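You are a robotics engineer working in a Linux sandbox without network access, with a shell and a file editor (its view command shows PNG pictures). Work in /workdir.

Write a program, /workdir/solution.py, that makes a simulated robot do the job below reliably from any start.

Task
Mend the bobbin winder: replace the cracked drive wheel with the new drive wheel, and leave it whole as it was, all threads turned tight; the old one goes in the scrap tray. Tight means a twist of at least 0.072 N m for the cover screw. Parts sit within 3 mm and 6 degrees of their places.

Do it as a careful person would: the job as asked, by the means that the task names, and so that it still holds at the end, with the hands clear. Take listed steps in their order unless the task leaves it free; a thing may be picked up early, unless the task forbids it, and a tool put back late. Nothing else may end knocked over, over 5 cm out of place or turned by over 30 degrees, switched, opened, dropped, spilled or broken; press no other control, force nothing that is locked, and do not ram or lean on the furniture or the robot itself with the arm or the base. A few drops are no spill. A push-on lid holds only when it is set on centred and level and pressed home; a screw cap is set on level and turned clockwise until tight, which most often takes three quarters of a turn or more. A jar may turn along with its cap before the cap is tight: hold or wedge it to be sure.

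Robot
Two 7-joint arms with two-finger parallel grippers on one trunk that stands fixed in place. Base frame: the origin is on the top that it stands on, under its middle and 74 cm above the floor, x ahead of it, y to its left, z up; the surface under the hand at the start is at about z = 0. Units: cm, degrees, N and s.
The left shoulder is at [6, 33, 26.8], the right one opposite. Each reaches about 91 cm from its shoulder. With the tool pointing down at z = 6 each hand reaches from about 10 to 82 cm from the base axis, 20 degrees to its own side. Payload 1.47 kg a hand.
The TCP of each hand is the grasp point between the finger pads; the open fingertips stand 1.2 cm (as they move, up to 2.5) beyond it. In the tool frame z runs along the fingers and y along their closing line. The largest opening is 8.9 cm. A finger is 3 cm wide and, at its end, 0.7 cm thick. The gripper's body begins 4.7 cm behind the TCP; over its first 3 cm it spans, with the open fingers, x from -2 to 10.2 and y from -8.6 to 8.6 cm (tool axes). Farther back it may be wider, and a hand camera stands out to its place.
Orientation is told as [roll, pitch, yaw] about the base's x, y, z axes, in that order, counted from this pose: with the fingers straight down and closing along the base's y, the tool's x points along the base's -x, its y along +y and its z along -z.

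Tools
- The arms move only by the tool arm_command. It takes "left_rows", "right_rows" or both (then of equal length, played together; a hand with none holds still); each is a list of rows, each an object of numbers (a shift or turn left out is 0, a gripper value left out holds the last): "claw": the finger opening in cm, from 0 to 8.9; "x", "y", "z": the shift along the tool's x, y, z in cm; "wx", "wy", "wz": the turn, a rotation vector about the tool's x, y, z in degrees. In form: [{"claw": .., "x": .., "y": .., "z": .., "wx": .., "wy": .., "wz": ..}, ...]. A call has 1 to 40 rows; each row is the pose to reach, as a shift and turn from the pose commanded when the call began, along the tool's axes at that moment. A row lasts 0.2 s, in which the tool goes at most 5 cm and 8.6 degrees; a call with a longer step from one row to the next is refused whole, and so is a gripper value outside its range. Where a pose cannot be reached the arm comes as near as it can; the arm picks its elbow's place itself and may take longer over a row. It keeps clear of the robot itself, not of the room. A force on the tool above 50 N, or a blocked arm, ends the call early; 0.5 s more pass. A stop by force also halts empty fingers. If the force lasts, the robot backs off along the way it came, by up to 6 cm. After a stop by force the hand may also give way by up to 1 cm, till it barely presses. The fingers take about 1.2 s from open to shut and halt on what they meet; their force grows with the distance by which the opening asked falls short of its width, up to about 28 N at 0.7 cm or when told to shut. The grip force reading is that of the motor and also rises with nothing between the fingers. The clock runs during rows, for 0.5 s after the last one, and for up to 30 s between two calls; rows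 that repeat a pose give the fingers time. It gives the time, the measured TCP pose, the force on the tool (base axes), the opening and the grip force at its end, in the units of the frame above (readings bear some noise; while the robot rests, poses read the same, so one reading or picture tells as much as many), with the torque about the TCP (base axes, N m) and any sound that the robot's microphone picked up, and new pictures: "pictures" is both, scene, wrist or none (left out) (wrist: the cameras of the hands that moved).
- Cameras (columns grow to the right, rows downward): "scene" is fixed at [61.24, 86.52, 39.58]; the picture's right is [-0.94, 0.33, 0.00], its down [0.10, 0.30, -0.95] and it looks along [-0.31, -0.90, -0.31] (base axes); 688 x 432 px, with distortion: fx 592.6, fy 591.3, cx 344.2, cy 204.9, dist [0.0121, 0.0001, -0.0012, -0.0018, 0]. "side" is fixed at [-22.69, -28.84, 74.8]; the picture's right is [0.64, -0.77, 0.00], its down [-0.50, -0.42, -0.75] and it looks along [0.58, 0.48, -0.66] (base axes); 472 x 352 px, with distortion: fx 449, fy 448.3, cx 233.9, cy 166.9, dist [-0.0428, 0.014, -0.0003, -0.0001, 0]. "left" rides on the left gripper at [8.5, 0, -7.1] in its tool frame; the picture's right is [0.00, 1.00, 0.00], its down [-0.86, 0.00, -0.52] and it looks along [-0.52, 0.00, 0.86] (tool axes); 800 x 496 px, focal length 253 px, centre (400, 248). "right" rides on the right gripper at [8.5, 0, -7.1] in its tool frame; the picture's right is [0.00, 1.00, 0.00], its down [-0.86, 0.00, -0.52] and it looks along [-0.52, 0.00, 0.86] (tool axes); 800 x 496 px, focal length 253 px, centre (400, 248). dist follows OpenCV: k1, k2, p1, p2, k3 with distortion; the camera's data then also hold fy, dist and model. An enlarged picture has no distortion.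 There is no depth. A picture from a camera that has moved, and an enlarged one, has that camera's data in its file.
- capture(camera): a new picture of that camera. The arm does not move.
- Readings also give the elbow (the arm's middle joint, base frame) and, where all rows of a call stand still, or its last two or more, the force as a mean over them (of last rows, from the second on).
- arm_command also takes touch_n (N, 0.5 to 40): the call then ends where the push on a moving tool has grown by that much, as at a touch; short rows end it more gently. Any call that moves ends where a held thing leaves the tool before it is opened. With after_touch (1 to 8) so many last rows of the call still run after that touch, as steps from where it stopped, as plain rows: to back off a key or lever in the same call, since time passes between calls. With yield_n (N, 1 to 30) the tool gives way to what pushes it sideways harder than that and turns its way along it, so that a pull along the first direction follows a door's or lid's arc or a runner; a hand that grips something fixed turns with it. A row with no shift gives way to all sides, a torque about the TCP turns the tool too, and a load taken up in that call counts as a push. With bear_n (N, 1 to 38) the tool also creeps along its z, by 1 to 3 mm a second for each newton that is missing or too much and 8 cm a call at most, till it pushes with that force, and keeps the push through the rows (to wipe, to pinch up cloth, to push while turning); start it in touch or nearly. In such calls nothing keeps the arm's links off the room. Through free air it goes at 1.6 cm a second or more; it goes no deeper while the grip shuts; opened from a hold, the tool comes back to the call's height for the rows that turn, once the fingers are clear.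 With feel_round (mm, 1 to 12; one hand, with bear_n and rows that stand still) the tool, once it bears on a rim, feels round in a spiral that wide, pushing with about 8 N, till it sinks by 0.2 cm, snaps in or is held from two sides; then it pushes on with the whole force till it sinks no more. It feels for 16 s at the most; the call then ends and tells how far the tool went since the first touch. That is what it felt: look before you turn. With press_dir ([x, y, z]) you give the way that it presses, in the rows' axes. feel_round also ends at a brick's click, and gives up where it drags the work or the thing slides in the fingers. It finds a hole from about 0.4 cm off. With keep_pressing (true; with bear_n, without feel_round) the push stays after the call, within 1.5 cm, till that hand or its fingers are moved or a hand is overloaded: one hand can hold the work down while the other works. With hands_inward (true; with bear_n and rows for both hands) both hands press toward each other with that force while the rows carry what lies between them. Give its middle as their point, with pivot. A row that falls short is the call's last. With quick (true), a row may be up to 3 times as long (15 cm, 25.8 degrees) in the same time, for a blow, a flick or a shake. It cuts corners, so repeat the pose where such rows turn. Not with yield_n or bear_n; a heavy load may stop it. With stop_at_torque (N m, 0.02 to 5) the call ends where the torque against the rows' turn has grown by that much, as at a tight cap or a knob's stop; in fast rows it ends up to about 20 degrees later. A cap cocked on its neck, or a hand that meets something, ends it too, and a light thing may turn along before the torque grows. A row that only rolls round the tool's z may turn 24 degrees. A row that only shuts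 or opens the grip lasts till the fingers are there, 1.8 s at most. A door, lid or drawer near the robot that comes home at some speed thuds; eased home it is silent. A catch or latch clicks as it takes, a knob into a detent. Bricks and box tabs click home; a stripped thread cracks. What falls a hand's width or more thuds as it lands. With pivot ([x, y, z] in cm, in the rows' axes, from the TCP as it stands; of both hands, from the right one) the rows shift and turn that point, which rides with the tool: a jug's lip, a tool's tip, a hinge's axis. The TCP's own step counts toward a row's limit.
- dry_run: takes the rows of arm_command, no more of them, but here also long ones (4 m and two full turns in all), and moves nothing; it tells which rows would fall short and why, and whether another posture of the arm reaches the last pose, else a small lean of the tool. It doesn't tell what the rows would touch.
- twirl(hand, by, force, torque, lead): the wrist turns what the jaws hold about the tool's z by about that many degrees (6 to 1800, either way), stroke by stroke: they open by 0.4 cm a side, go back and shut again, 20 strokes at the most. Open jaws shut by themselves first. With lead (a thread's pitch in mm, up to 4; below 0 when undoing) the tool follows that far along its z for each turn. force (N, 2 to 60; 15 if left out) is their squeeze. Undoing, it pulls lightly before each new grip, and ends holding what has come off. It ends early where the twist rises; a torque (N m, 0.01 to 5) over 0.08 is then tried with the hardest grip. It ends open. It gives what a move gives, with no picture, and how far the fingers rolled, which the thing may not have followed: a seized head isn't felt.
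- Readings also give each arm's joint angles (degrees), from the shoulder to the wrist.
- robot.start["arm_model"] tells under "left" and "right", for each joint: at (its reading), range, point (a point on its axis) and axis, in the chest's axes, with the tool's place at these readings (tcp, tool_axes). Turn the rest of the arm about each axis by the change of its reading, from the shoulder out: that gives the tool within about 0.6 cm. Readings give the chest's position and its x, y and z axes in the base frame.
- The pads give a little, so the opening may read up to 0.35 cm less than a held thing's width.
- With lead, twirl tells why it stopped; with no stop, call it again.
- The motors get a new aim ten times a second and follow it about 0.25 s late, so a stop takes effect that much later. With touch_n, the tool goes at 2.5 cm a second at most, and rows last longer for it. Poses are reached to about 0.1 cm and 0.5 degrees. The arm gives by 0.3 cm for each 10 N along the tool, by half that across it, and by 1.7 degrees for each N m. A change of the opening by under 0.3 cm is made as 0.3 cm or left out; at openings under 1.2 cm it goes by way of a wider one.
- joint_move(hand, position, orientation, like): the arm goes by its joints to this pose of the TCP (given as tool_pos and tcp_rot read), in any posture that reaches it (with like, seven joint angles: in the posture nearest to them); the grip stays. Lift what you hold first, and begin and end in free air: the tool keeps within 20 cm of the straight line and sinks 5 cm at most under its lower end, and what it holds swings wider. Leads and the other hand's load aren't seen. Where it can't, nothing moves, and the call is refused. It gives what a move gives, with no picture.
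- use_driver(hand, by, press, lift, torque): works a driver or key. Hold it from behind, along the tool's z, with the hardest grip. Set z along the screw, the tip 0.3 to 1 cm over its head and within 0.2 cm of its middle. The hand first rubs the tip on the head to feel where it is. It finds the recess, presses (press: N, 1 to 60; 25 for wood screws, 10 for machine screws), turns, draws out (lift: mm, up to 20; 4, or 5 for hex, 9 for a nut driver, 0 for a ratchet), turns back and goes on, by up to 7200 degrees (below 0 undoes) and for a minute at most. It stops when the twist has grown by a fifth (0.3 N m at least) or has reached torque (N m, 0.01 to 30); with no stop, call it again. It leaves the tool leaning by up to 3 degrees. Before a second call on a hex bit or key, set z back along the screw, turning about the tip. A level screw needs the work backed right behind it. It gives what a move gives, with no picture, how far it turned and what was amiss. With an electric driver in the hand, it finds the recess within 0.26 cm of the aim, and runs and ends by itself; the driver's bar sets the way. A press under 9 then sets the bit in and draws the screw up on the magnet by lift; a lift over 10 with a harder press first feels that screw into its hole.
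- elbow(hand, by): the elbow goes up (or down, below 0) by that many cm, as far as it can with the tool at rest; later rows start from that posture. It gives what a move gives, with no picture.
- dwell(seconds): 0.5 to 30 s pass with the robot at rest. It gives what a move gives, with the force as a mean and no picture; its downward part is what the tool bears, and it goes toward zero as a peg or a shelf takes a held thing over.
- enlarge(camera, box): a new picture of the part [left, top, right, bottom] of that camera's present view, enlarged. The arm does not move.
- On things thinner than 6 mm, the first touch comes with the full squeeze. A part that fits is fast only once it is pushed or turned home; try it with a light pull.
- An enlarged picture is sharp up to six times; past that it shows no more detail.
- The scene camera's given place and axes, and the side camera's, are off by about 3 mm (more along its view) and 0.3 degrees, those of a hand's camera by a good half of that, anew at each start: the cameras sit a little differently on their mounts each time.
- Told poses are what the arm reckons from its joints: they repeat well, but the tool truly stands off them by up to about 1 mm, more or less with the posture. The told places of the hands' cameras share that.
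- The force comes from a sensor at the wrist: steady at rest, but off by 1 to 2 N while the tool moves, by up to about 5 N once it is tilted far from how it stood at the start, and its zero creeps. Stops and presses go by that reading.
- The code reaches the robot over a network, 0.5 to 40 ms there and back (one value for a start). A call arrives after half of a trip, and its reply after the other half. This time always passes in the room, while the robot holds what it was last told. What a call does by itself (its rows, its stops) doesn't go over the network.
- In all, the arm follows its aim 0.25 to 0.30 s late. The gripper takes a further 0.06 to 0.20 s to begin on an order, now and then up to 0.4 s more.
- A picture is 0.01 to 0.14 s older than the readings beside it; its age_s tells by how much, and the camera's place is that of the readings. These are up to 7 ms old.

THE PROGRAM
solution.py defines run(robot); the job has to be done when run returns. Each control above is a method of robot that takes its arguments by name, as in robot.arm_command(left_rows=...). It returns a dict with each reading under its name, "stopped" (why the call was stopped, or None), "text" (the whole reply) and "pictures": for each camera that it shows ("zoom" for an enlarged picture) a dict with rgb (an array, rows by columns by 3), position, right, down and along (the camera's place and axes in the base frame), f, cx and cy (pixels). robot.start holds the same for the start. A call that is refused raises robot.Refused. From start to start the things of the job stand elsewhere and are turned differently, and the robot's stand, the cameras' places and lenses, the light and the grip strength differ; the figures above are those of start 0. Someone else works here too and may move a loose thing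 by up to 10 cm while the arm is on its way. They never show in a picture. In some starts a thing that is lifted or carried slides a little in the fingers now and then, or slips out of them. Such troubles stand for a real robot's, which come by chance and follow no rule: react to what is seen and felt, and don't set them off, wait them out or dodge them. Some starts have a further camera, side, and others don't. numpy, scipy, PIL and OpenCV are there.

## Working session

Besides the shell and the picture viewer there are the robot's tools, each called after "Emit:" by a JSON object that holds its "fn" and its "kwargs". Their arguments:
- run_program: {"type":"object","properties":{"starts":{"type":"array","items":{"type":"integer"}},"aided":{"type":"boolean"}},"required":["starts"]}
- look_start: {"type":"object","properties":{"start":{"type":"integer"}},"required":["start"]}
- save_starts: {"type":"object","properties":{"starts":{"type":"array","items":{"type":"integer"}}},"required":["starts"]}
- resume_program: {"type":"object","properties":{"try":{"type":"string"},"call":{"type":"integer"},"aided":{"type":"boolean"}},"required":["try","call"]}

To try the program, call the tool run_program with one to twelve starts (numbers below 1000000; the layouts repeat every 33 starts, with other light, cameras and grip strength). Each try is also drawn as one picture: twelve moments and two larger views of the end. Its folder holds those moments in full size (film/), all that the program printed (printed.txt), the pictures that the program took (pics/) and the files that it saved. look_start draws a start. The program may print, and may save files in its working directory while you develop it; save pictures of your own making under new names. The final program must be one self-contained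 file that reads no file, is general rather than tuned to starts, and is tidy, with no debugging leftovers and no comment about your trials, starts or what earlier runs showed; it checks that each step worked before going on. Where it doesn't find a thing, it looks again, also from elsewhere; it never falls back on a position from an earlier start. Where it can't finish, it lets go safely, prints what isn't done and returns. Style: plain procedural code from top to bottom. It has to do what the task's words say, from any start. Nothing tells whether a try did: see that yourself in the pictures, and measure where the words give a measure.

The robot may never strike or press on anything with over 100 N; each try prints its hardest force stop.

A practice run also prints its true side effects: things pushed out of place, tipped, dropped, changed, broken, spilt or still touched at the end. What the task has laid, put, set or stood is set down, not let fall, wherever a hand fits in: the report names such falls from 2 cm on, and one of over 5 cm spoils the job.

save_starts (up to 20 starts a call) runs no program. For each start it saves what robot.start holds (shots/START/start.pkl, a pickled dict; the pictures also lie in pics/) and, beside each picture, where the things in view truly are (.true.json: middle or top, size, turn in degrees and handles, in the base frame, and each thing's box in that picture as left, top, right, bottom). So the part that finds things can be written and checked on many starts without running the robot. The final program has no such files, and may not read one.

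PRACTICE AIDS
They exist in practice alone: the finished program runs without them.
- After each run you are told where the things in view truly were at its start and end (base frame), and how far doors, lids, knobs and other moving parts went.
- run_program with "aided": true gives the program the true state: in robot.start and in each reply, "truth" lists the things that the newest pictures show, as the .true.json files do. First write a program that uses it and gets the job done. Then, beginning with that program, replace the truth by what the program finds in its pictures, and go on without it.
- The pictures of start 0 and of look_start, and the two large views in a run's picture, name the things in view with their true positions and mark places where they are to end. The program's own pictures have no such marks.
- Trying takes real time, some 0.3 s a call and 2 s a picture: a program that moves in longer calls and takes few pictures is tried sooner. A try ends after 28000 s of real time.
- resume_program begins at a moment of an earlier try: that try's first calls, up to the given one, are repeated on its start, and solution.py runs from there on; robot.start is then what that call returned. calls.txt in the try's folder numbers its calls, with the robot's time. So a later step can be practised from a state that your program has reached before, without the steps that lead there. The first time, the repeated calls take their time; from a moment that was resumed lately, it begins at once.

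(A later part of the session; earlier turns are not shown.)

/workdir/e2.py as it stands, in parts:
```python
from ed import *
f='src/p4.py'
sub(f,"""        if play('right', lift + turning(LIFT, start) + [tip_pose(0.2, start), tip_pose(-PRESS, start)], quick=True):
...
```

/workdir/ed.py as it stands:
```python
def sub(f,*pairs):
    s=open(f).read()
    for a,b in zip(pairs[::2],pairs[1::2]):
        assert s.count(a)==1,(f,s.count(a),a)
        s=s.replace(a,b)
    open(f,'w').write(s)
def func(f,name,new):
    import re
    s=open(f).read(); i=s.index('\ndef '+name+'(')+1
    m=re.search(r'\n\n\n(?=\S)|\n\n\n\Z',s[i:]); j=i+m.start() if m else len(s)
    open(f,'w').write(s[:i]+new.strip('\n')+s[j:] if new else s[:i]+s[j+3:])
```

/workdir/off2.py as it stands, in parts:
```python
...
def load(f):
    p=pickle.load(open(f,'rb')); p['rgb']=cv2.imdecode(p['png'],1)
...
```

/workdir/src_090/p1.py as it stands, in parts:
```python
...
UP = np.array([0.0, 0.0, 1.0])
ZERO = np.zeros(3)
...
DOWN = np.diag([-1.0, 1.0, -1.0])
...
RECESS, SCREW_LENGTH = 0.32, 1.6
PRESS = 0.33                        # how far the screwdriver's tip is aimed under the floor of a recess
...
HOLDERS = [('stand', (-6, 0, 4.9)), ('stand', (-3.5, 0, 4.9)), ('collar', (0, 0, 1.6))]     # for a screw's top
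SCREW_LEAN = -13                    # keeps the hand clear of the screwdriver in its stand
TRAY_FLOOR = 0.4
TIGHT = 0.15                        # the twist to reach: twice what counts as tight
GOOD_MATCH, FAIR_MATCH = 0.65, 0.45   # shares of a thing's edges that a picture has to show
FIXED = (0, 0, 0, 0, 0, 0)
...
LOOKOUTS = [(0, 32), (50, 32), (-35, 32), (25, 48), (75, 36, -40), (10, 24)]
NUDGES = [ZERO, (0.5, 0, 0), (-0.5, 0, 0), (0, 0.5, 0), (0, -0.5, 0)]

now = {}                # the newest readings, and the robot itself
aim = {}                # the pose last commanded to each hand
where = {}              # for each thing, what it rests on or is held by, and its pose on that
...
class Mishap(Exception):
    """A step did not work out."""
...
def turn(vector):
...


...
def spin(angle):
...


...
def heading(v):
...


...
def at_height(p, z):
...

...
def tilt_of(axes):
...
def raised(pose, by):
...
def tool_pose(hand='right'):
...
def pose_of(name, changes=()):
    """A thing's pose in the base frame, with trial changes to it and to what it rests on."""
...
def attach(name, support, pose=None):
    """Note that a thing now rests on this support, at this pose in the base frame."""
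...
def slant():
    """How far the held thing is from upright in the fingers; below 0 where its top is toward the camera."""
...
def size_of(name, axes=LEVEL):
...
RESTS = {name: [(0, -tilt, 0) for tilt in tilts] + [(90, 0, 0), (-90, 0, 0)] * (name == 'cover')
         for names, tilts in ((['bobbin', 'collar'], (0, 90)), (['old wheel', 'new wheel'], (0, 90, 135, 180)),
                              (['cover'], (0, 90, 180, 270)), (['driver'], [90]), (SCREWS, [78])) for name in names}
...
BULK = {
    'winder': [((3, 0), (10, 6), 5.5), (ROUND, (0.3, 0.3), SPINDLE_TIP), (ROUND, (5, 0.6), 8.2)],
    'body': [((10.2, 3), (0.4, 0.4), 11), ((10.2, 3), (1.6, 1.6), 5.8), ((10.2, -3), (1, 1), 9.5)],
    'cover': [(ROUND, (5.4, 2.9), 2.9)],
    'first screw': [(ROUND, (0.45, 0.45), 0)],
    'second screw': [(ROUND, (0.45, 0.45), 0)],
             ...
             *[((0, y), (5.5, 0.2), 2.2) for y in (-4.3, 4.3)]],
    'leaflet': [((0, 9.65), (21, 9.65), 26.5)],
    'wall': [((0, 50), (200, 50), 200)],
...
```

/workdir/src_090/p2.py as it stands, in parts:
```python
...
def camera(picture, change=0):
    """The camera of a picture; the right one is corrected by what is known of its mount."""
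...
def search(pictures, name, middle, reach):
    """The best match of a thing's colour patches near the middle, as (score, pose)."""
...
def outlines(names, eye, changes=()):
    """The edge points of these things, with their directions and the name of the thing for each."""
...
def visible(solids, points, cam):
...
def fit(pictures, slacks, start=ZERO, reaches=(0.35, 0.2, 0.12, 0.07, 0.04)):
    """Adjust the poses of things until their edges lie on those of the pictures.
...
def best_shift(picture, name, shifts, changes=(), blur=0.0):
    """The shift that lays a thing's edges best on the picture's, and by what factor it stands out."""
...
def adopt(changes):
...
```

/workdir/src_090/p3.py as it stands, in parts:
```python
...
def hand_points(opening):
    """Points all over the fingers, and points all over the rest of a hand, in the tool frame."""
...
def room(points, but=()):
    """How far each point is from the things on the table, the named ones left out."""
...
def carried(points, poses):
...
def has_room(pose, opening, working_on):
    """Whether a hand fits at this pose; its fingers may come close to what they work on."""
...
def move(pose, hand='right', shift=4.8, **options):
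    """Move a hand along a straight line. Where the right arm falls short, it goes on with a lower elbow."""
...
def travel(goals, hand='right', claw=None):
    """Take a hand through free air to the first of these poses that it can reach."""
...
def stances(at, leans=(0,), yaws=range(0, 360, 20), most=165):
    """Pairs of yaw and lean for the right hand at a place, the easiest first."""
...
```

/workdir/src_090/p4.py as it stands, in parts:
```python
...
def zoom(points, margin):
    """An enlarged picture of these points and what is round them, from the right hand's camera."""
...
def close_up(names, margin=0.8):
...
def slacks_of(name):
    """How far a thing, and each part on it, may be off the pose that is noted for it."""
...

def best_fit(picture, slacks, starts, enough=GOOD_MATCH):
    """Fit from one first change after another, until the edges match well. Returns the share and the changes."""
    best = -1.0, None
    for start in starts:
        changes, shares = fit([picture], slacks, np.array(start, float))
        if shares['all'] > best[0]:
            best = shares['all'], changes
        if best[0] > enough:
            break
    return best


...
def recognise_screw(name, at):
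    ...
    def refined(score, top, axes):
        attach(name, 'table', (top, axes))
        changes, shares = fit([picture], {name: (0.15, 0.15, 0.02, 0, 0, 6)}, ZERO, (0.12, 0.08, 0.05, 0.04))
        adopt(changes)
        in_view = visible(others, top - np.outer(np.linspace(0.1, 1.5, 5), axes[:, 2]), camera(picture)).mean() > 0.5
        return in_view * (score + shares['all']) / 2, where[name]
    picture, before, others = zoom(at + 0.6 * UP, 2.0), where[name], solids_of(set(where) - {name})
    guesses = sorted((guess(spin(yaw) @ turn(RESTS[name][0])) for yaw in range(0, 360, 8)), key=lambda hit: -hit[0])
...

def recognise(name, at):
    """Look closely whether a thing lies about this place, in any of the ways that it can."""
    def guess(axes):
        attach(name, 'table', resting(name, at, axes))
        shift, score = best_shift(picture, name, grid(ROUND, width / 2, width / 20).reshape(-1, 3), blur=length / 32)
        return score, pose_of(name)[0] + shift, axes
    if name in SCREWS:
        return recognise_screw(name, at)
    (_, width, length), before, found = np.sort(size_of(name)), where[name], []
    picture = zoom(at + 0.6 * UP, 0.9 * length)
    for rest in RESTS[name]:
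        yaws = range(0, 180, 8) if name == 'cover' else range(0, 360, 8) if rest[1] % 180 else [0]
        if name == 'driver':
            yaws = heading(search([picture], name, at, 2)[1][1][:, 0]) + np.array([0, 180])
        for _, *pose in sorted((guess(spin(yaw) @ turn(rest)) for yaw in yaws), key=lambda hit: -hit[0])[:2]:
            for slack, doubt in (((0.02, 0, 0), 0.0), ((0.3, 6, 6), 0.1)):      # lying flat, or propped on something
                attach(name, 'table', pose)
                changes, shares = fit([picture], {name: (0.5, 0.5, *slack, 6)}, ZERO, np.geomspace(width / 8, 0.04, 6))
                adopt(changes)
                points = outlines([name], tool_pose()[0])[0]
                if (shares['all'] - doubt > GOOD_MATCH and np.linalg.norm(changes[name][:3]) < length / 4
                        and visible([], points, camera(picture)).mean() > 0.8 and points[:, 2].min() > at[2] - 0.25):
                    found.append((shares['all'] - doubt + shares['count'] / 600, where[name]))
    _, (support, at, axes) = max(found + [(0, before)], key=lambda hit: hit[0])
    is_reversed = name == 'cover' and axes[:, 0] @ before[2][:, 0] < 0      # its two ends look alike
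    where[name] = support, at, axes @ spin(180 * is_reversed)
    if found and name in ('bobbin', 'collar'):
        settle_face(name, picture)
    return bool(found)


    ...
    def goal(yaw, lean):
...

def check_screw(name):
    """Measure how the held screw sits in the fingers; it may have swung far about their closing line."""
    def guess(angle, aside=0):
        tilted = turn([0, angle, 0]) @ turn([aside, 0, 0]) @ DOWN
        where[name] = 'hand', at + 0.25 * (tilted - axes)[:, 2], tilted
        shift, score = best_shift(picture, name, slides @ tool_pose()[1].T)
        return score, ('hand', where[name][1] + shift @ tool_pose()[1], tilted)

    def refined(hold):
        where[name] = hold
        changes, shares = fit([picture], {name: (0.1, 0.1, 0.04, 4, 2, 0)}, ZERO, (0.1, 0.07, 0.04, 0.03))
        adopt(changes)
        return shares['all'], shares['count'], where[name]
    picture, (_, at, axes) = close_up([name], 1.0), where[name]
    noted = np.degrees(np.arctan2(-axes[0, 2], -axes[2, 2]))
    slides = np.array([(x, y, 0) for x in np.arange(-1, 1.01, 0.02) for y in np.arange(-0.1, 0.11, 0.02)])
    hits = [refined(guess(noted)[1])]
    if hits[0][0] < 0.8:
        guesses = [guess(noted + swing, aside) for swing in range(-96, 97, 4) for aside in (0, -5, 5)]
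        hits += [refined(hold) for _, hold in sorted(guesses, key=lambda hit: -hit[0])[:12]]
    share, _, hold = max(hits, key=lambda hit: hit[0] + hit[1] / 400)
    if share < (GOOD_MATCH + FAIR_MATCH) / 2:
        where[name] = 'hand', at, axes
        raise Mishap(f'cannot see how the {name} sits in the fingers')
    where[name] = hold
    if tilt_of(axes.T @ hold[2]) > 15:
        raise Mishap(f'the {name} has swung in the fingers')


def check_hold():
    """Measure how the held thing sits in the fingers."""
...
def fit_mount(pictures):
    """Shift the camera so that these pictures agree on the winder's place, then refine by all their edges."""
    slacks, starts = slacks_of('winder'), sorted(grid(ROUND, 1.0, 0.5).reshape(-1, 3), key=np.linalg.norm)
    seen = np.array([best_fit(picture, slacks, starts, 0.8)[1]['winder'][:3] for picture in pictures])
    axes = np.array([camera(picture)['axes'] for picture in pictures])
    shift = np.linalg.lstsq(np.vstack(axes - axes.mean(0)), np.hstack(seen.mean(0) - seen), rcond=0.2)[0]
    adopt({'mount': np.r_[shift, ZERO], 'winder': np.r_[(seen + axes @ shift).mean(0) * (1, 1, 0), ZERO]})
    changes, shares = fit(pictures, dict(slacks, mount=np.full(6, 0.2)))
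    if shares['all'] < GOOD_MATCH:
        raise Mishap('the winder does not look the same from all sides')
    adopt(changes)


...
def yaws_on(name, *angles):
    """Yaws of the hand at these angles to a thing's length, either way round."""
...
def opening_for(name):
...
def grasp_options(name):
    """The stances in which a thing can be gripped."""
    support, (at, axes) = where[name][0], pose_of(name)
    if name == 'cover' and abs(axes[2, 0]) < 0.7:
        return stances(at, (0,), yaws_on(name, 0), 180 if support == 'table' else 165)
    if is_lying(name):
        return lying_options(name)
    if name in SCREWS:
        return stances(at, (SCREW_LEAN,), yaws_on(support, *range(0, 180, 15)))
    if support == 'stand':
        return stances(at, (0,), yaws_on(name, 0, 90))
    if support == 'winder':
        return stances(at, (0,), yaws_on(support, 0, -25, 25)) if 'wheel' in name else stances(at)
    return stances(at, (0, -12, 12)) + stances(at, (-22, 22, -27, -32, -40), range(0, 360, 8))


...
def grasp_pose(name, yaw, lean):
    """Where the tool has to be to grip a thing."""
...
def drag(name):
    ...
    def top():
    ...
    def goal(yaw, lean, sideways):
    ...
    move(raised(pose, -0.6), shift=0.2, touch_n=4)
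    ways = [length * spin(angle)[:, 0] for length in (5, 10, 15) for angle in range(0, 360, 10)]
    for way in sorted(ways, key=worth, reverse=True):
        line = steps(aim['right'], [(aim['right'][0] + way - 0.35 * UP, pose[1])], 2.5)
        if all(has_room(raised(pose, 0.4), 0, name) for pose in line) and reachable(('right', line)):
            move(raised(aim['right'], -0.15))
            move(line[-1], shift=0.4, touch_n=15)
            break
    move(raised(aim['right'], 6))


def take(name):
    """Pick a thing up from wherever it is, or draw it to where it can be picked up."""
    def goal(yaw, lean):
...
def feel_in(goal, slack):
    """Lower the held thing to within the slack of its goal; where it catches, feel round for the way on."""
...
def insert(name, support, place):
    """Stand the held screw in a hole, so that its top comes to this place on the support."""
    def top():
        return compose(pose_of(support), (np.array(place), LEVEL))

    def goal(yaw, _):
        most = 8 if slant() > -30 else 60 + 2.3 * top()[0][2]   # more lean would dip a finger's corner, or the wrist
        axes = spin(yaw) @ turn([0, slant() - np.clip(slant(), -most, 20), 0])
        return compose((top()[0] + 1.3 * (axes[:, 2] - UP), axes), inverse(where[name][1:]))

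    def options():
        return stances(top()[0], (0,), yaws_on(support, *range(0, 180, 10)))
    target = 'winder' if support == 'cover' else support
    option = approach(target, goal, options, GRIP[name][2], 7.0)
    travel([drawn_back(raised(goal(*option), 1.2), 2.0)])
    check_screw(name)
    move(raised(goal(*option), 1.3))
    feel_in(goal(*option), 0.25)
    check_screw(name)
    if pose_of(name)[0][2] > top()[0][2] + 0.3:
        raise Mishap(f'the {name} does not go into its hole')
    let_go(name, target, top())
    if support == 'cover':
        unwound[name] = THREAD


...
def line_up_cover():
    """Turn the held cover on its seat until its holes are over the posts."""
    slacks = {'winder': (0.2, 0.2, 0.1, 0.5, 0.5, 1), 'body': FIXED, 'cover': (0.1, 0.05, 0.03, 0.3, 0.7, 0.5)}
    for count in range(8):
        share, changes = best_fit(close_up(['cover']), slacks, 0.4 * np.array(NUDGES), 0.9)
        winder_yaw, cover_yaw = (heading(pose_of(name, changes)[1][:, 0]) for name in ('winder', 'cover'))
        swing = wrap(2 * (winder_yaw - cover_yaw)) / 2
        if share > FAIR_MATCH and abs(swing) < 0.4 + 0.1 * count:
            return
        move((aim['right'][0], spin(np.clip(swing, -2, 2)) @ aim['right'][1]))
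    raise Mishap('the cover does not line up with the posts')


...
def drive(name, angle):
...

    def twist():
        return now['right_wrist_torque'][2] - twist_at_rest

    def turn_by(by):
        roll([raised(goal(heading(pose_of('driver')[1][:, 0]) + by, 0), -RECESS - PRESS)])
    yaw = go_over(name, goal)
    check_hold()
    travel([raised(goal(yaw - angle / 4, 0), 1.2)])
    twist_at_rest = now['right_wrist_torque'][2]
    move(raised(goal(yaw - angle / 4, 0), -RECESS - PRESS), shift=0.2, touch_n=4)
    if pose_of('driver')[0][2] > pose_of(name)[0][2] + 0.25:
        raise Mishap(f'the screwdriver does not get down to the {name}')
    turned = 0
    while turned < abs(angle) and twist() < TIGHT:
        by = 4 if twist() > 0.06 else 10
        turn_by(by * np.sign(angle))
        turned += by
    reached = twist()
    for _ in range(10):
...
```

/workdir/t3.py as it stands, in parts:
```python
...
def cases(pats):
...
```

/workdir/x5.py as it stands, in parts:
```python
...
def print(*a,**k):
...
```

View /tmp/v.png

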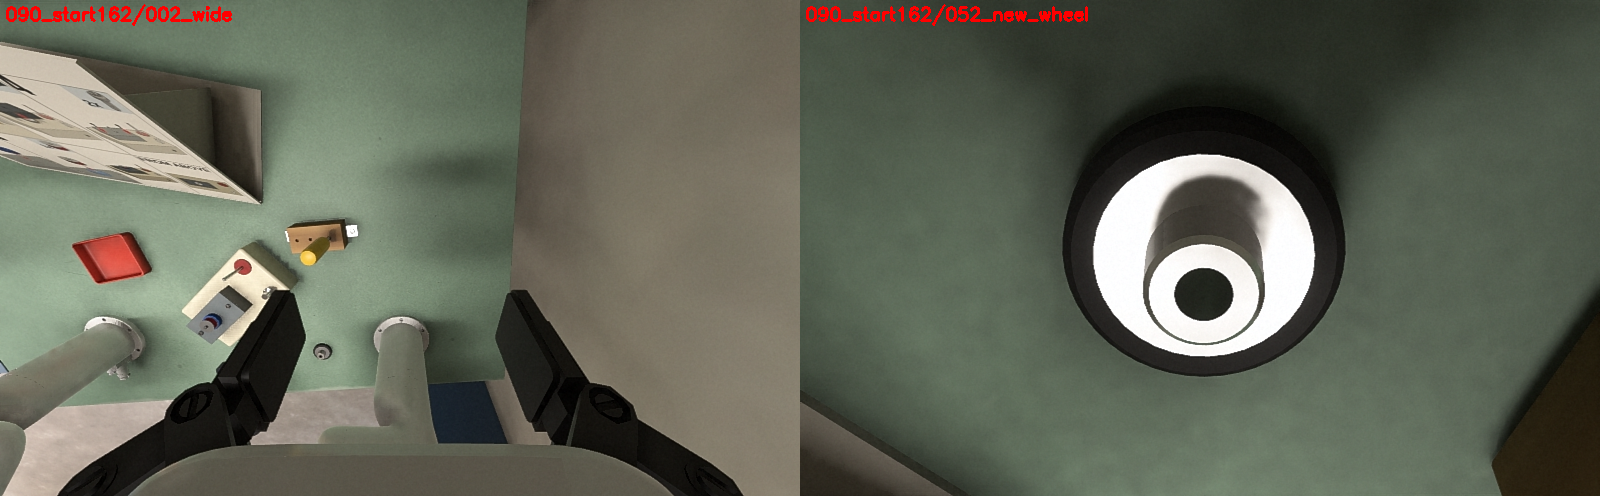

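```bash
cd /workdir && cat ed.py && cat > e1.py <<'E'
from ed import *
sub('p1', "SCREW_LEAN = -13                    # keeps the hand clear of the screwdriver in its stand",
          "SCREW_LEANS = (-13, -18)            # these keep the hand clear of the screwdriver in its stand")
sub('p1', "NUDGES = [ZERO, (0.5, 0, 0), (-0.5, 0, 0), (0, 0.5, 0), (0, -0.5, 0)]",
          "NUDGES = np.array(sorted(itertools.product((0, 0.5, -0.5), (0, 0.5, -0.5), [0]), key=np.linalg.norm))")
sub('p1', "GOOD_MATCH, FAIR_MATCH = 0.65, 0.45   # shares of a thing's edges that a picture has to show",
          "SURE_MATCH, GOOD_MATCH, FAIR_MATCH = 0.8, 0.65, 0.45    # shares of a thing's edges that a picture shows")
sub('p1', "'leaflet': [((0, 9.65), (21, 9.65), 26.5)],", "'leaflet': [((0, 9.65), (22, 9.65), 26.5)],")
sub('p4', "def best_fit(picture, slacks, starts, enough=GOOD_MATCH):", "def best_fit(picture, slacks, starts, enough=SURE_MATCH):")
sub('p4', "best_fit(picture, slacks, starts, 0.8)[1]", "best_fit(picture, slacks, starts)[1]")
sub('p4', "0.4 * np.array(NUDGES)", "0.4 * NUDGES")
sub('p4', "        return stances(at, (SCREW_LEAN,), yaws_on(support, *range(0, 180, 15)))",
          "        return [stance for lean in SCREW_LEANS for stance in stances(at, [lean], yaws_on(support, *range(0, 180, 15)))]")
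# a recognised screw has to have a floor under it
sub('p4', """        in_view = visible(others, top - np.outer(np.linspace(0.1, 1.5, 5), axes[:, 2]), camera(picture)).mean() > 0.5
        return in_view * (score + shares['all']) / 2, where[name]
""", """        line = top - np.outer(np.linspace(0.1, 1.5, 5), axes[:, 2])
        in_view = visible(others, line, camera(picture)).mean() > 0.5
        has_floor = at[2] < 0.2 or room(at_height(line[2], at[2] - 0.2), [name]) < 0
        return in_view * has_floor * (score + shares['all']) / 2, where[name]
""")
sub('p4', """    (_, width, length), before, found = np.sort(size_of(name)), where[name], []
    picture = zoom(at + 0.6 * UP, 0.9 * length)
    for rest in RESTS[name]:
        yaws = range(0, 180, 8) if name == 'cover' else range(0, 360, 8) if rest[1] % 180 else [0]
        if name == 'driver':
            yaws = heading(search([picture], name, at, 2)[1][1][:, 0]) + np.array([0, 180])
        for _, *pose in sorted((guess(spin(yaw) @ turn(rest)) for yaw in yaws), key=lambda hit: -hit[0])[:2]:
            for slack, doubt in (((0.02, 0, 0), 0.0), ((0.3, 6, 6), 0.1)):      # lying flat, or propped on something
                attach(name, 'table', pose)
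                changes, shares = fit([picture], {name: (0.5, 0.5, *slack, 6)}, ZERO, np.geomspace(width / 8, 0.04, 6))
                adopt(changes)
                points = outlines([name], tool_pose()[0])[0]
                if (shares['all'] - doubt > GOOD_MATCH and np.linalg.norm(changes[name][:3]) < length / 4
                        and visible([], points, camera(picture)).mean() > 0.8 and points[:, 2].min() > at[2] - 0.25):
                    found.append((shares['all'] - doubt + shares['count'] / 600, where[name]))
""", """    (_, width, length), before, noted = np.sort(size_of(name)), where[name], pose_of(name)[1]
    picture = zoom(at + 0.6 * UP, 0.9 * length)
    guesses, found = [guess(noted)], []
    for rest in RESTS[name]:
        yaws = range(0, 180, 8) if name == 'cover' else range(0, 360, 8) if rest[1] % 180 else [0]
        if name == 'driver':
            yaws = heading(search([picture], name, at, 2)[1][1][:, 0]) + np.array([0, 180])
        guesses += peaks([guess(spin(yaw) @ turn(rest)) for yaw in yaws])[:4]
    for _, *pose in guesses:
        for slack, doubt in (((0.02, 0, 0), 0.0), ((0.3, 6, 6), 0.1)):      # lying flat, or propped on something
            attach(name, 'table', pose)
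            changes, shares = fit([picture], {name: (0.5, 0.5, *slack, 6)}, ZERO, np.geomspace(width / 8, 0.04, 6))
            adopt(changes)
            points = outlines([name], tool_pose()[0])[0]
            if (shares['all'] - doubt > GOOD_MATCH and np.linalg.norm(changes[name][:3]) < length / 4
                    and visible([], points, camera(picture)).mean() > 0.8 and points[:, 2].min() > at[2] - 0.25):
                found.append((shares['all'] - doubt + shares['count'] / 600, where[name]))
""")
sub('p4', "def recognise(name, at):", '''def peaks(hits):
    """Sort a ring of scored guesses: first those that beat both their neighbours, each lot from its best."""
    ranks = [(hit[0] < max(hits[k - 1][0], hits[(k + 1) % len(hits)][0]), -hit[0], k) for k, hit in enumerate(hits)]
    return [hits[k] for _, _, k in sorted(ranks)]


def recognise(name, at):''')
func('p4', 'check_screw', '''def check_screw(name):
    """Measure how the held screw sits in the fingers, where it may have slid or swung. Returns the picture."""
    def guess(angle, aside=0, deeper=0):
        tilted = turn([0, angle, 0]) @ turn([aside, 0, 0]) @ DOWN
        where[name] = 'hand', at + 0.25 * (tilted - axes)[:, 2] - deeper * UP, tilted
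        shift, score = best_shift(picture, name, slides @ tool_pose()[1].T)
        return score, ('hand', where[name][1] + shift @ tool_pose()[1], tilted)

    def refined(hold):
        where[name] = hold
        for slack in ((0.1, 0.1, 0.04, 4, 2, 0), (0.5, 0.1, 0.5, 4, 6, 0)):
            changes, shares = fit([picture], {name: slack}, ZERO, (0.09, 0.06, 0.04, 0.03))
            adopt(changes)
        return shares['all'], shares['count'], where[name]
    picture, (_, at, axes) = close_up([name], 1.0), where[name]
    noted = np.degrees(np.arctan2(-axes[0, 2], -axes[2, 2]))
    slides = np.array([(x, y, 0) for x in np.arange(-1, 1.01, 0.02) for y in np.arange(-0.1, 0.11, 0.02)])
    hits = [refined(guess(noted, 0, deeper)[1]) for deeper in (0, 0.4)]
    if hits[0][0] < SURE_MATCH:
        guesses = [guess(noted + swing, aside) for swing in range(-96, 97, 4) for aside in (0, -5, 5)]
        hits += [refined(hold) for _, hold in sorted(guesses, key=lambda hit: -hit[0])[:12]]
    share, _, hold = max(hits, key=lambda hit: hit[0] + hit[1] / 400)
    if share < (GOOD_MATCH + FAIR_MATCH) / 2:
        where[name] = 'hand', at, axes
        raise Mishap(f'cannot see how the {name} sits in the fingers')
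    where[name] = hold
    if tilt_of(axes.T @ hold[2]) > 15:
        raise Mishap(f'the {name} has swung in the fingers')
    return picture
''')
sub('p4', """    check_screw(name)
    move(raised(goal(*option), 1.3))
    feel_in(goal(*option), 0.25)
    check_screw(name)
""", """    share, changes = best_fit(check_screw(name), slacks_of(target), NUDGES, GOOD_MATCH)
    adopt(changes if share > FAIR_MATCH else {})
    at, axes = goal(*option)
    for nudge in 0.2 * NUDGES:      # a tip that lands on the rim is lifted, and set down a little aside
        move((at + nudge + 1.3 * UP, axes))
        move((at + nudge, axes), shift=0.12, touch_n=3)
        if tool_pose()[0][2] < at[2] + 0.55:
            feel_in((at, axes), 0.25)
            break
    check_screw(name)
""")
sub('p4', """    travel([raised(goal(yaw - angle / 4, 0), 1.2)])
    twist_at_rest = now['right_wrist_torque'][2]
    move(raised(goal(yaw - angle / 4, 0), -RECESS - PRESS), shift=0.2, touch_n=4)
""", """    over = travel(raised(goal(yaw - share * angle, 0), 1.2) for share in (0.25, 0.12, 0))
    twist_at_rest = now['right_wrist_torque'][2]
    move(raised(over, -1.2 - RECESS - PRESS), shift=0.2, touch_n=4)
""")
sub('p4', """    move(raised(aim['right'], 6))


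def take(name):""", """    move(raised(aim['right'], 6))
    move(raised(pose, 6))


def take(name):""")
E
python3 e1.py && cat > t6.py <<'E'
from t3 import *
import multiprocessing as mp
def one(st):
    out=[]
    for pic in st['pics']:
        p=load(pic); name=st['name']; S.close_up=lambda *a: p; b=S.where[name]; sh=[]
        f0=S.__dict__.setdefault('f0',S.fit)
        def spy(*a,**k):
            r=f0(*a,**k); sh.append(round(float(r[1]['all']),2)); return r
        S.fit=spy
        try: S.check_screw(name); m=''
        except S.Mishap as e: m=str(e)[-24:]
        out.append((sh[1],max(sh),round(S.slant()),S.where[name][1]-b[1],round(float(S.pose_of(name)[0][2]-S.pose_of(st['sup'])[0][2]-st['place'][2]),2),m))
    return st['f'][5:],st['t'],st['sl'],st['feel'],*out
with mp.Pool(2) as P:
    for r in P.imap(one,list(cases(sys.argv[1:]))):
        if any(o[0]<.86 or np.abs(o[3]).max()>.15 or o[5] for o in r[4:]) or r[5][4]>.18: print(*r)
E
python3 t6.py 080 088 090 | sed 's/array//g'
```

```text
def sub(f,*pairs):
    s=open(f).read()
    for a,b in zip(pairs[::2],pairs[1::2]):
        assert s.count(a)==1,(f,s.count(a),a)
        s=s.replace(a,b)
    open(f,'w').write(s)
def func(f,name,new):
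    import re
    s=open(f).read(); i=s.index('\ndef '+name+'(')+1
    m=re.search(r'\n\n\n(?=\S)|\n\n\n\Z',s[i:]); j=i+m.start() if m else len(s)
    open(f,'w').write(s[:i]+new.strip('\n')+s[j:] if new else s[:i]+s[j+3:])
297 1349 7
0 e<.15/.3 [np.int64(221), np.int64(275)] e0 [np.int64(213), np.int64(272)] up ok 280 pos [0.67 0.69 0.73 0.76 0.8 ] neg [0.66 0.66 0.67 0.67 0.67 0.67 0.68 0.68 0.69 0.71]
0.3 e<.15/.3 [np.int64(243), np.int64(285)] e0 [np.int64(236), np.int64(283)] up ok 290 pos [0.64 0.67 0.71 0.75 0.78] neg [0.61 0.61 0.61 0.62 0.62 0.62 0.63 0.63 0.64 0.66]
0.6 e<.15/.3 [np.int64(245), np.int64(287)] e0 [np.int64(236), np.int64(285)] up ok 292 pos [0.62 0.67 0.71 0.74 0.78] neg [0.6  0.6  0.61 0.61 0.61 0.61 0.62 0.63 0.64 0.65]
1 e<.15/.3 [np.int64(245), np.int64(288)] e0 [np.int64(236), np.int64(286)] up ok 293 pos [0.6  0.65 0.7  0.74 0.77] neg [0.6  0.6  0.61 0.61 0.61 0.62 0.63 0.63 0.65 0.66]Traceback (most recent call last):
  File "/workdir/e1.py", line 2, in <module>
    sub('p1', "SCREW_LEAN = -13                    # keeps the hand clear of the screwdriver in its stand",
    ~~~^^^^^^^^^^^^^^^^^^^^^^^^^^^^^^^^^^^^^^^^^^^^^^^^^^^^^^^^^^^^^^^^^^^^^^^^^^^^^^^^^^^^^^^^^^^^^^^^^^^^
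              "SCREW_LEANS = (-13, -18)            # these keep the hand clear of the screwdriver in its stand")
              ^^^^^^^^^^^^^^^^^^^^^^^^^^^^^^^^^^^^^^^^^^^^^^^^^^^^^^^^^^^^^^^^^^^^^^^^^^^^^^^^^^^^^^^^^^^^^^^^^^
  File "/workdir/ed.py", line 2, in sub
    s=open(f).read()
      ~~~~^^^
FileNotFoundError: [Errno 2] No such file or directory: 'p1'
```

```bash
cd /workdir && sed -i -E "s/^(sub|func)\('(p[1-4])'/\1('src\/\2.py'/" e1.py && python3 e1.py; cat > t6.py <<'E'
from t3 import *
import multiprocessing as mp
def one(st):
    out=[]
    for pic in st['pics']:
        p=load(pic); name=st['name']; S.close_up=lambda *a: p; b=S.where[name]; sh=[]
        f0=S.__dict__.setdefault('f0',S.fit)
        def spy(*a,**k):
            r=f0(*a,**k); sh.append(round(float(r[1]['all']),2)); return r
        S.fit=spy
        try: S.check_screw(name); m=''
        except S.Mishap as e: m=str(e)[-24:]
        out.append((sh[1],max(sh),round(S.slant()),S.where[name][1]-b[1],round(float(S.pose_of(name)[0][2]-S.pose_of(st['sup'])[0][2]-st['place'][2]),2),m))
    return st['f'][5:],st['t'],st['sl'],st['feel'],*out
with mp.Pool(2) as P:
    for r in P.imap(one,list(cases(sys.argv[1:]))):
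        if any(o[0]<.86 or np.abs(o[3]).max()>.15 or o[5] for o in r[4:]) or r[5][4]>.18: print(*r)
E
python3 t6.py 080 088 090 | sed 's/array//g' | cut -c1-200
```

```text
080_start147 220.4 13 0 (0.93, 0.93, 12, ([ 0.01, -0.05, -0.09]), 3.29, '') (0.9, 0.91, 13, ([ 0.13,  0.03, -0.17]), 0.12, '')
080_start148 408.7 13 1 (0.84, 0.84, 13, ([ 0.04, -0.06, -0.05]), 3.09, '') (0.93, 0.96, 14, ([ 0.06, -0.03, -0.08]), 0.08, '')
088_start139 457.4 11 1 (0.99, 0.99, 13, ([-0.08, -0.04, -0.03]), 3.18, '') (0.97, 0.97, 12, ([ 0.07,  0.01, -0.25]), 0.15, '')
088_start140 431.7 13 1 (0.97, 0.97, 13, ([-0.15,  0.03,  0.07]), 3.14, '') (1.0, 1.0, 14, ([-0.07, -0.01,  0.02]), 0.06, '')
088_start143 297.1 13 0 (0.98, 0.99, 14, ([-0.03, -0.02, -0.08]), 3.19, '') (0.9, 0.9, 14, ([ 0.17, -0.03, -0.16]), 0.1, '')
088_start144 442.9 14 1 (0.96, 0.96, 14, ([-0.17, -0.02,  0.02]), 3.18, '') (0.93, 0.94, 14, ([ 0.05, -0.01, -0.06]), 0.05, '')
088_start146 191.3 13 0 (0.9, 0.91, 12, ([ 0.04,  0.03, -0.13]), 3.27, '') (0.96, 0.96, 12, ([ 0.1 , -0.03, -0.18]), 0.1, '')
088_start146 459.3 14 3 (0.91, 0.93, 13, ([ 0.  ,  0.04, -0.05]), 3.16, '') (0.68, 0.96, 18, ([-0.34,  0.01, -0.5 ]), 0.58, '')
088_start146 567.0 -78 1 (0.8, 0.88, -78, ([ 0.17,  0.01, -0.25]), 3.43, '') (0.9, 0.94, -77, ([ 0.22,  0.02, -0.19]), 0.12, '')
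088_start149 467.0 13 0 (0.85, 0.85, 13, ([ 0.01, -0.  , -0.03]), 3.13, '') (0.88, 0.91, 14, ([ 0.06,  0.  , -0.06]), 0.29, '')
088_start185 308.5 13 0 (0.93, 0.93, 14, ([-0.02, -0.04, -0.01]), 3.22, '') (0.83, 0.86, 14, ([ 0.09,  0.  , -0.14]), 0.14, '')
090_start160 206.6 13 3 (0.87, 0.88, 14, ([ 0.03, -0.01, -0.06]), 3.14, '') (0.97, 0.98, 14, ([-0.01, -0.01, -0.24]), 0.71, '')
090_start160 268.6 13 3 (0.91, 0.92, 14, ([ 0.17, -0.  , -0.18]), 3.28, '') (0.94, 0.99, 14, ([ 0.21,  0.01, -0.3 ]), 0.24, '')
090_start161 199.2 13 1 (0.95, 0.96, 13, ([ 0.05, -0.01, -0.05]), 3.24, '') (0.95, 0.95, 7, ([ 0.01,  0.05, -0.15]), 0.08, '')
090_start162 563.8 14 0 (0.93, 0.93, 10, ([ 0.03,  0.01, -0.13]), 3.17, '') (0.93, 0.93, 11, ([ 0.04,  0.02, -0.16]), 0.32, '')
090_start176 307.9 13 1 (0.95, 0.95, 12, ([ 0.04,  0.02, -0.19]), 3.38, '') (0.93, 0.93, 11, ([ 0.14, -0.02, -0.12]), 0.02, '')
090_start189 346.9 13 1 (0.91, 0.91, 14, ([ 0.05, -0.01, -0.1 ]), 3.15, '') (0.91, 0.92, 15, ([ 0.09,  0.04, -0.18]), 0.08, '')
090_start218 333.8 13 0 (0.94, 0.96, 13, ([ 0.01, -0.08, -0.11]), 3.3, '') (0.89, 0.93, 14, ([ 0.18,  0.06, -0.15]), 0.11, '')
090_start251 193.2 13 2 (0.93, 0.96, 14, ([-0.03, -0.03, -0.03]), 3.23, '') (0.79, 0.96, -2, ([ 0.01,  0.03, -0.23]), 0.19, '')
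090_start251 233.2 -3 0 (0.94, 0.96, -2, ([ 0.24, -0.05, -0.24]), 3.45, '') (0.92, 0.94, -2, ([ 0.26,  0.01, -0.26]), 0.24, '')
090_start251 403.3 -78 0 (0.95, 0.95, -77, ([-0.05,  0.04, -0.15]), 3.13, '') (0.96, 0.96, -80, ([ 0.13, -0.01, -0.17]), 0.12, '')
090_start251 600.1 12 1 (0.94, 0.95, 13, ([ 0.06,  0.04, -0.07]), 3.19, '') (0.56, 0.93, -3, ([ 0.17,  0.02, -0.31]), 0.1, 'has swung in the fingers')
090_start251 621.8 -7 1 (0.79, 0.93, -4, ([ 0.16,  0.  , -0.28]), 3.46, '') (0.69, 0.85, -9, ([ 0.25, -0.02, -0.66]), 0.68, '')
```

```bash
cd /workdir && cat > e1.py <<'E'
from ed import *
sub('src/p4.py', """    at, axes = goal(*option)
    for nudge in""", """    at, axes = goal(*option)
    slack = np.clip(0.2 - room(carried(hand_points(now['held width'])[0], [(at, axes)])).min(), 0.25, 0.4)
    for nudge in""", "feel_in((at, axes), 0.25)", "feel_in((at, axes), slack)",
"    if pose_of(name)[0][2] > top()[0][2] + 0.3:", "    if pose_of(name)[0][2] > top()[0][2] + slack + 0.12:")
E
python3 e1.py; awk 'length>120' src/*.py; cat rec.py | head -40; cat x3.py x4.py; ls runs | sed 's/_.*//' | uniq | tr '\n' ' '; du -sh runs
```

```text
"""offline test of recognise: python3 rec.py GLOB [name]"""
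from off2 import *
import multiprocessing as mp, time
KEY={'new wheel':'new drive','old wheel':'cracked','first screw':'cover screw','second screw':'cover screw','cover':'wheel cover','collar':'collar','driver':'screwdriver'}
def tr(p,name): return [t for t in p.get('truth') or [] if 'centre' in t and (t['name']=='bobbin' if name=='bobbin' else KEY[name] in t['name'])]
def one(f):
    cv2.setNumThreads(1)
    name,at=pickle.load(open(f,'rb')); p=load(glob.glob(f[:-4]+'_*.pkl')[0]); S.lost.clear(); S.lost.add(name)
    S.zoom=lambda *a:p; sh=[]; _fit=S.fit
    def fit(*a,**k):
        c,s=_fit(*a,**k); sh.append((s['all'],S.pose_of(name,c))); return c,s
    _se=S.search
    def search(*a):
        s,q=_se(*a); sh.append((s,S.resting(name,q[0],q[1]@S.turn(S.RESTS[name][0])))); return s,q
    S.fit=fit; t0=time.process_time(); ok=S.recognise(name,at); S.fit=_fit; S.search=_se; t0=time.process_time()-t0
    best=max(sh or [(0,S.pose_of(name))],key=lambda h:h[0])
    if not ok: S.attach(name,'table',best[1])
    q,ax=S.pose_of(name); lo,hi=S.bounds(name,S.LEVEL); c=q+ax@(lo+hi)/2
    ts=tr(p,name); near=min([S.span(t['centre'],at) for t in ts]+[99]); err=min([np.linalg.norm(t['centre']-c) for t in ts]+[99])
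    if 0: print(round(err,2),round(S.wrap(S.heading(ax[:,2]))),end=' | ')
    im=overlay(p,[name])
    if 'screw' in name:
        x,y=S.project(S.camera(p),at); h=1.6*p['f']/np.linalg.norm(at-p['position']); k=150/h; M=np.float32([[k,0,150-k*x],[0,k,150-k*y]])
        raw=cv2.warpAffine(p['rgb'][...,::-1].copy(),M,(300,300),flags=cv2.INTER_CUBIC); im=raw.copy(); cam=S.camera(p); pts=S.outlines([name],cam['eye'])[0]
        for u in S.project(cam,pts[S.visible(S.solids_of([name]),pts,cam)]): cv2.circle(im,tuple(np.round(M@np.r_[u,1]).astype(int)),1,(255,0,255),-1)
        im=np.hstack([raw,im])
    cv2.putText(im,'%s %.2f'%(f[5:-4],best[0]),(5,25),0,.9,(0,255,255),2)
    return f,name,at,bool(ok),best[0],near,err,im,t0
if __name__=='__main__':
    fs=[f for f in sorted(glob.glob('runs/%s.rec'%sys.argv[1])) if len(sys.argv)<3 or sys.argv[2] in pickle.load(open(f,'rb'))[0]]
    R=mp.Pool(2).map(one,fs); ims=[]; n=dict(TP=0,FP=0,FN=0,TN=0)
    for f,name,at,ok,s,near,err,im,t in R:
        size=S.size_of(name).max(); k=('TP' if err<min(.6,size/6) else 'FP') if ok else ('FN' if near<max(size/3+.3,1) else 'TN'); n[k]+=1
        if k[0]=='F' and near<99: print(k,f[5:-4],name,at,'%.2f near %.1f err %.1f'%(s,near,err)); ims.append(im)
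    print(n,'cpu %.1f'%np.mean([r[-1] for r in R]),'TP shares',np.sort([r[4] for r in R if r[3] and r[6]<.6])[:8],'other',np.sort([r[4] for r in R if r[6]>.6])[-8:])
    if ims: sheet(ims[:30],"/tmp/v.png",5,320)
_run3 = run
def run(robot):
    DROPS['cover'] = [1 + int(abs(robot.start['left_tool_pos'][0]) * 100) % 2]
    _run3(robot)
STOP_AT=5; DROPS={'first screw':[1]}
_play2=play
def play(hand, poses, claw=None, **o):
    r=int(abs(now['robot'].start['right_tool_pos'][1])*100)
    if _armed and r%3==0 and o.get('touch_n')==12 and in_hand()==_armed[0]:
        name=_armed.pop(); k=5+r%7; rows=as_rows(hand,poses[:k+1])
        for row in rows[k-1:]: row['claw']=2.0
        call('arm_command', right_rows=rows); aim[hand]=tool_pose(); L('DROP at lift',name,k); _play(hand,[aim[hand]],0)
    return _play2(hand,poses,claw,**o)
_print=print
def print(*a,**k): _print(*[str(x)[:70] if not k else x for x in a[:1 if str(a[0]).startswith('Stopped') else 99]],**k)
003 004 005 006 007 008 009 010 011 012 013 014 015 016 017 018 019 020 021 022 023 024 025 026 027 028 029 030 031 032 033 034 035 036 037 038 039 040 041 042 043 044 045 046 047 048 049 050 051 052 053 054 055 056 057 058 059 060 061 062 063 064 065 066 067 068 069 070 071 072 073 074 075 076 077 078 079 080 081 082 083 084 085 086 087 088 089 090 17G	runs
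```

```bash
cd /workdir && df -h . | tail -1; for n in cover collar bobbin wheel driver; do echo $n $(python3 - <<E
import glob,pickle
print(sum('$n' in pickle.load(open(f,'rb'))[0] for f in glob.glob('runs/0[78]*/*.rec')))
E
); done; timeout 550 python3 rec.py "08[1-7]*/*" co | cut -c1-200 | tail
```

```text
/dev/vda        252G   19G   64G  23% /
cover 5
collar 187
bobbin 53
wheel 83
driver 313
FP 086_start121/016 collar [ 30.94 -39.66   0.  ] 0.81 near 12.6 err 11.7
{'TP': 31, 'FP': 9, 'FN': 0, 'TN': 23} cpu 0.9 TP shares [0.81 0.82 0.83 0.83 0.83 0.84 0.85 0.86] other [0.81 0.81 0.84 0.87 0.91 0.91 0.97 0.97]
```

```bash
cd /workdir && cat > t7.py <<'E'
from off2 import *
seen=set()
for f in sorted(glob.glob('runs/0[6-9]*/step08.state'))[::-1]:
    lay=int(f.split('start')[1].split('/')[0])%33
    st=pickle.load(open(f,'rb'))
    if lay in seen or 'wall' not in st['where'] or 'body' not in st['where']: continue
    seen.add(lay); S.where.clear(); S.where.update(st['where']); S.aim.update(st['aim']); S.now['right_joint angles']=[0]*7
    S.where['first screw']='stand',np.array([-6,0,4.9]),S.LEVEL; S.where['second screw']='stand',np.array([-3.5,0,4.9]),S.LEVEL
    out=[]
    for h in (21,22):
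        S.BULK['leaflet']=[((0,9.65),(h,9.65),26.5)]
        r=[]
        for n in ('first screw','second screw','driver','new wheel'):
            ok=[o for o in S.grasp_options(n) if S.has_room(S.grasp_pose(n,*o),S.opening_for(n),'stand' if n!='new wheel' else n)]
            r.append((sum(o[1]==-13 for o in ok),len(ok)) if 'screw' in n else len(ok))
        out.append(r)
    print(lay,out[0],out[1] if out[0]!=out[1] else '')
E
python3 t7.py | sort -n
```

```text
1 [(4, 9), (4, 7), 4, 212] 
2 [(6, 13), (4, 9), 4, 184] [(6, 13), (4, 9), 4, 183]
3 [(6, 11), (4, 9), 4, 174] 
4 [(7, 14), (4, 10), 4, 249] 
5 [(6, 10), (3, 8), 4, 122] 
6 [(6, 13), (3, 7), 4, 206] 
7 [(6, 10), (4, 9), 4, 193] 
8 [(5, 10), (3, 5), 4, 255] 
9 [(6, 13), (3, 8), 4, 200] 
10 [(6, 13), (4, 9), 4, 215] 
11 [(5, 6), (1, 2), 4, 178] 
12 [(3, 6), (3, 4), 4, 239] 
13 [(2, 4), (3, 5), 4, 155] 
14 [(7, 12), (4, 8), 4, 136] 
15 [(6, 13), (4, 9), 4, 213] 
16 [(6, 13), (4, 9), 4, 184] 
17 [(7, 15), (4, 9), 4, 196] 
18 [(1, 2), (2, 2), 4, 140] 
20 [(7, 16), (5, 10), 3, 174] 
21 [(3, 7), (1, 3), 4, 65] 
22 [(6, 12), (4, 8), 4, 149] 
23 [(6, 9), (3, 6), 4, 181] 
24 [(8, 17), (4, 10), 4, 152] 
25 [(6, 12), (4, 9), 4, 190] 
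26 [(7, 12), (4, 10), 4, 160] 
27 [(6, 13), (4, 9), 4, 179] 
28 [(5, 11), (4, 8), 4, 117] [(5, 11), (4, 8), 4, 114]
29 [(7, 14), (5, 10), 4, 85] 
30 [(6, 11), (4, 7), 4, 180] [(6, 10), (4, 7), 4, 180]
```

```bash
cd /workdir && python3 - <<'E'
from ed import *
sub('src/p4.py',"stances(at, [lean], yaws_on(support, *range(0, 180, 15)))]","stances(at, [lean], yaws_on(support, *range(0, 180, 5)))]")
E
python3 t7.py | sort -n | grep -E "^(11|12|13|18|21) "; ./build.sh dev ""
```

```text
11 [(14, 19), (3, 6), 4, 178] 
12 [(11, 20), (10, 13), 4, 239] 
13 [(9, 16), (9, 16), 4, 155] 
18 [(5, 8), (4, 4), 4, 140] 
21 [(8, 18), (3, 8), 4, 65] 
2098 solution.py
```

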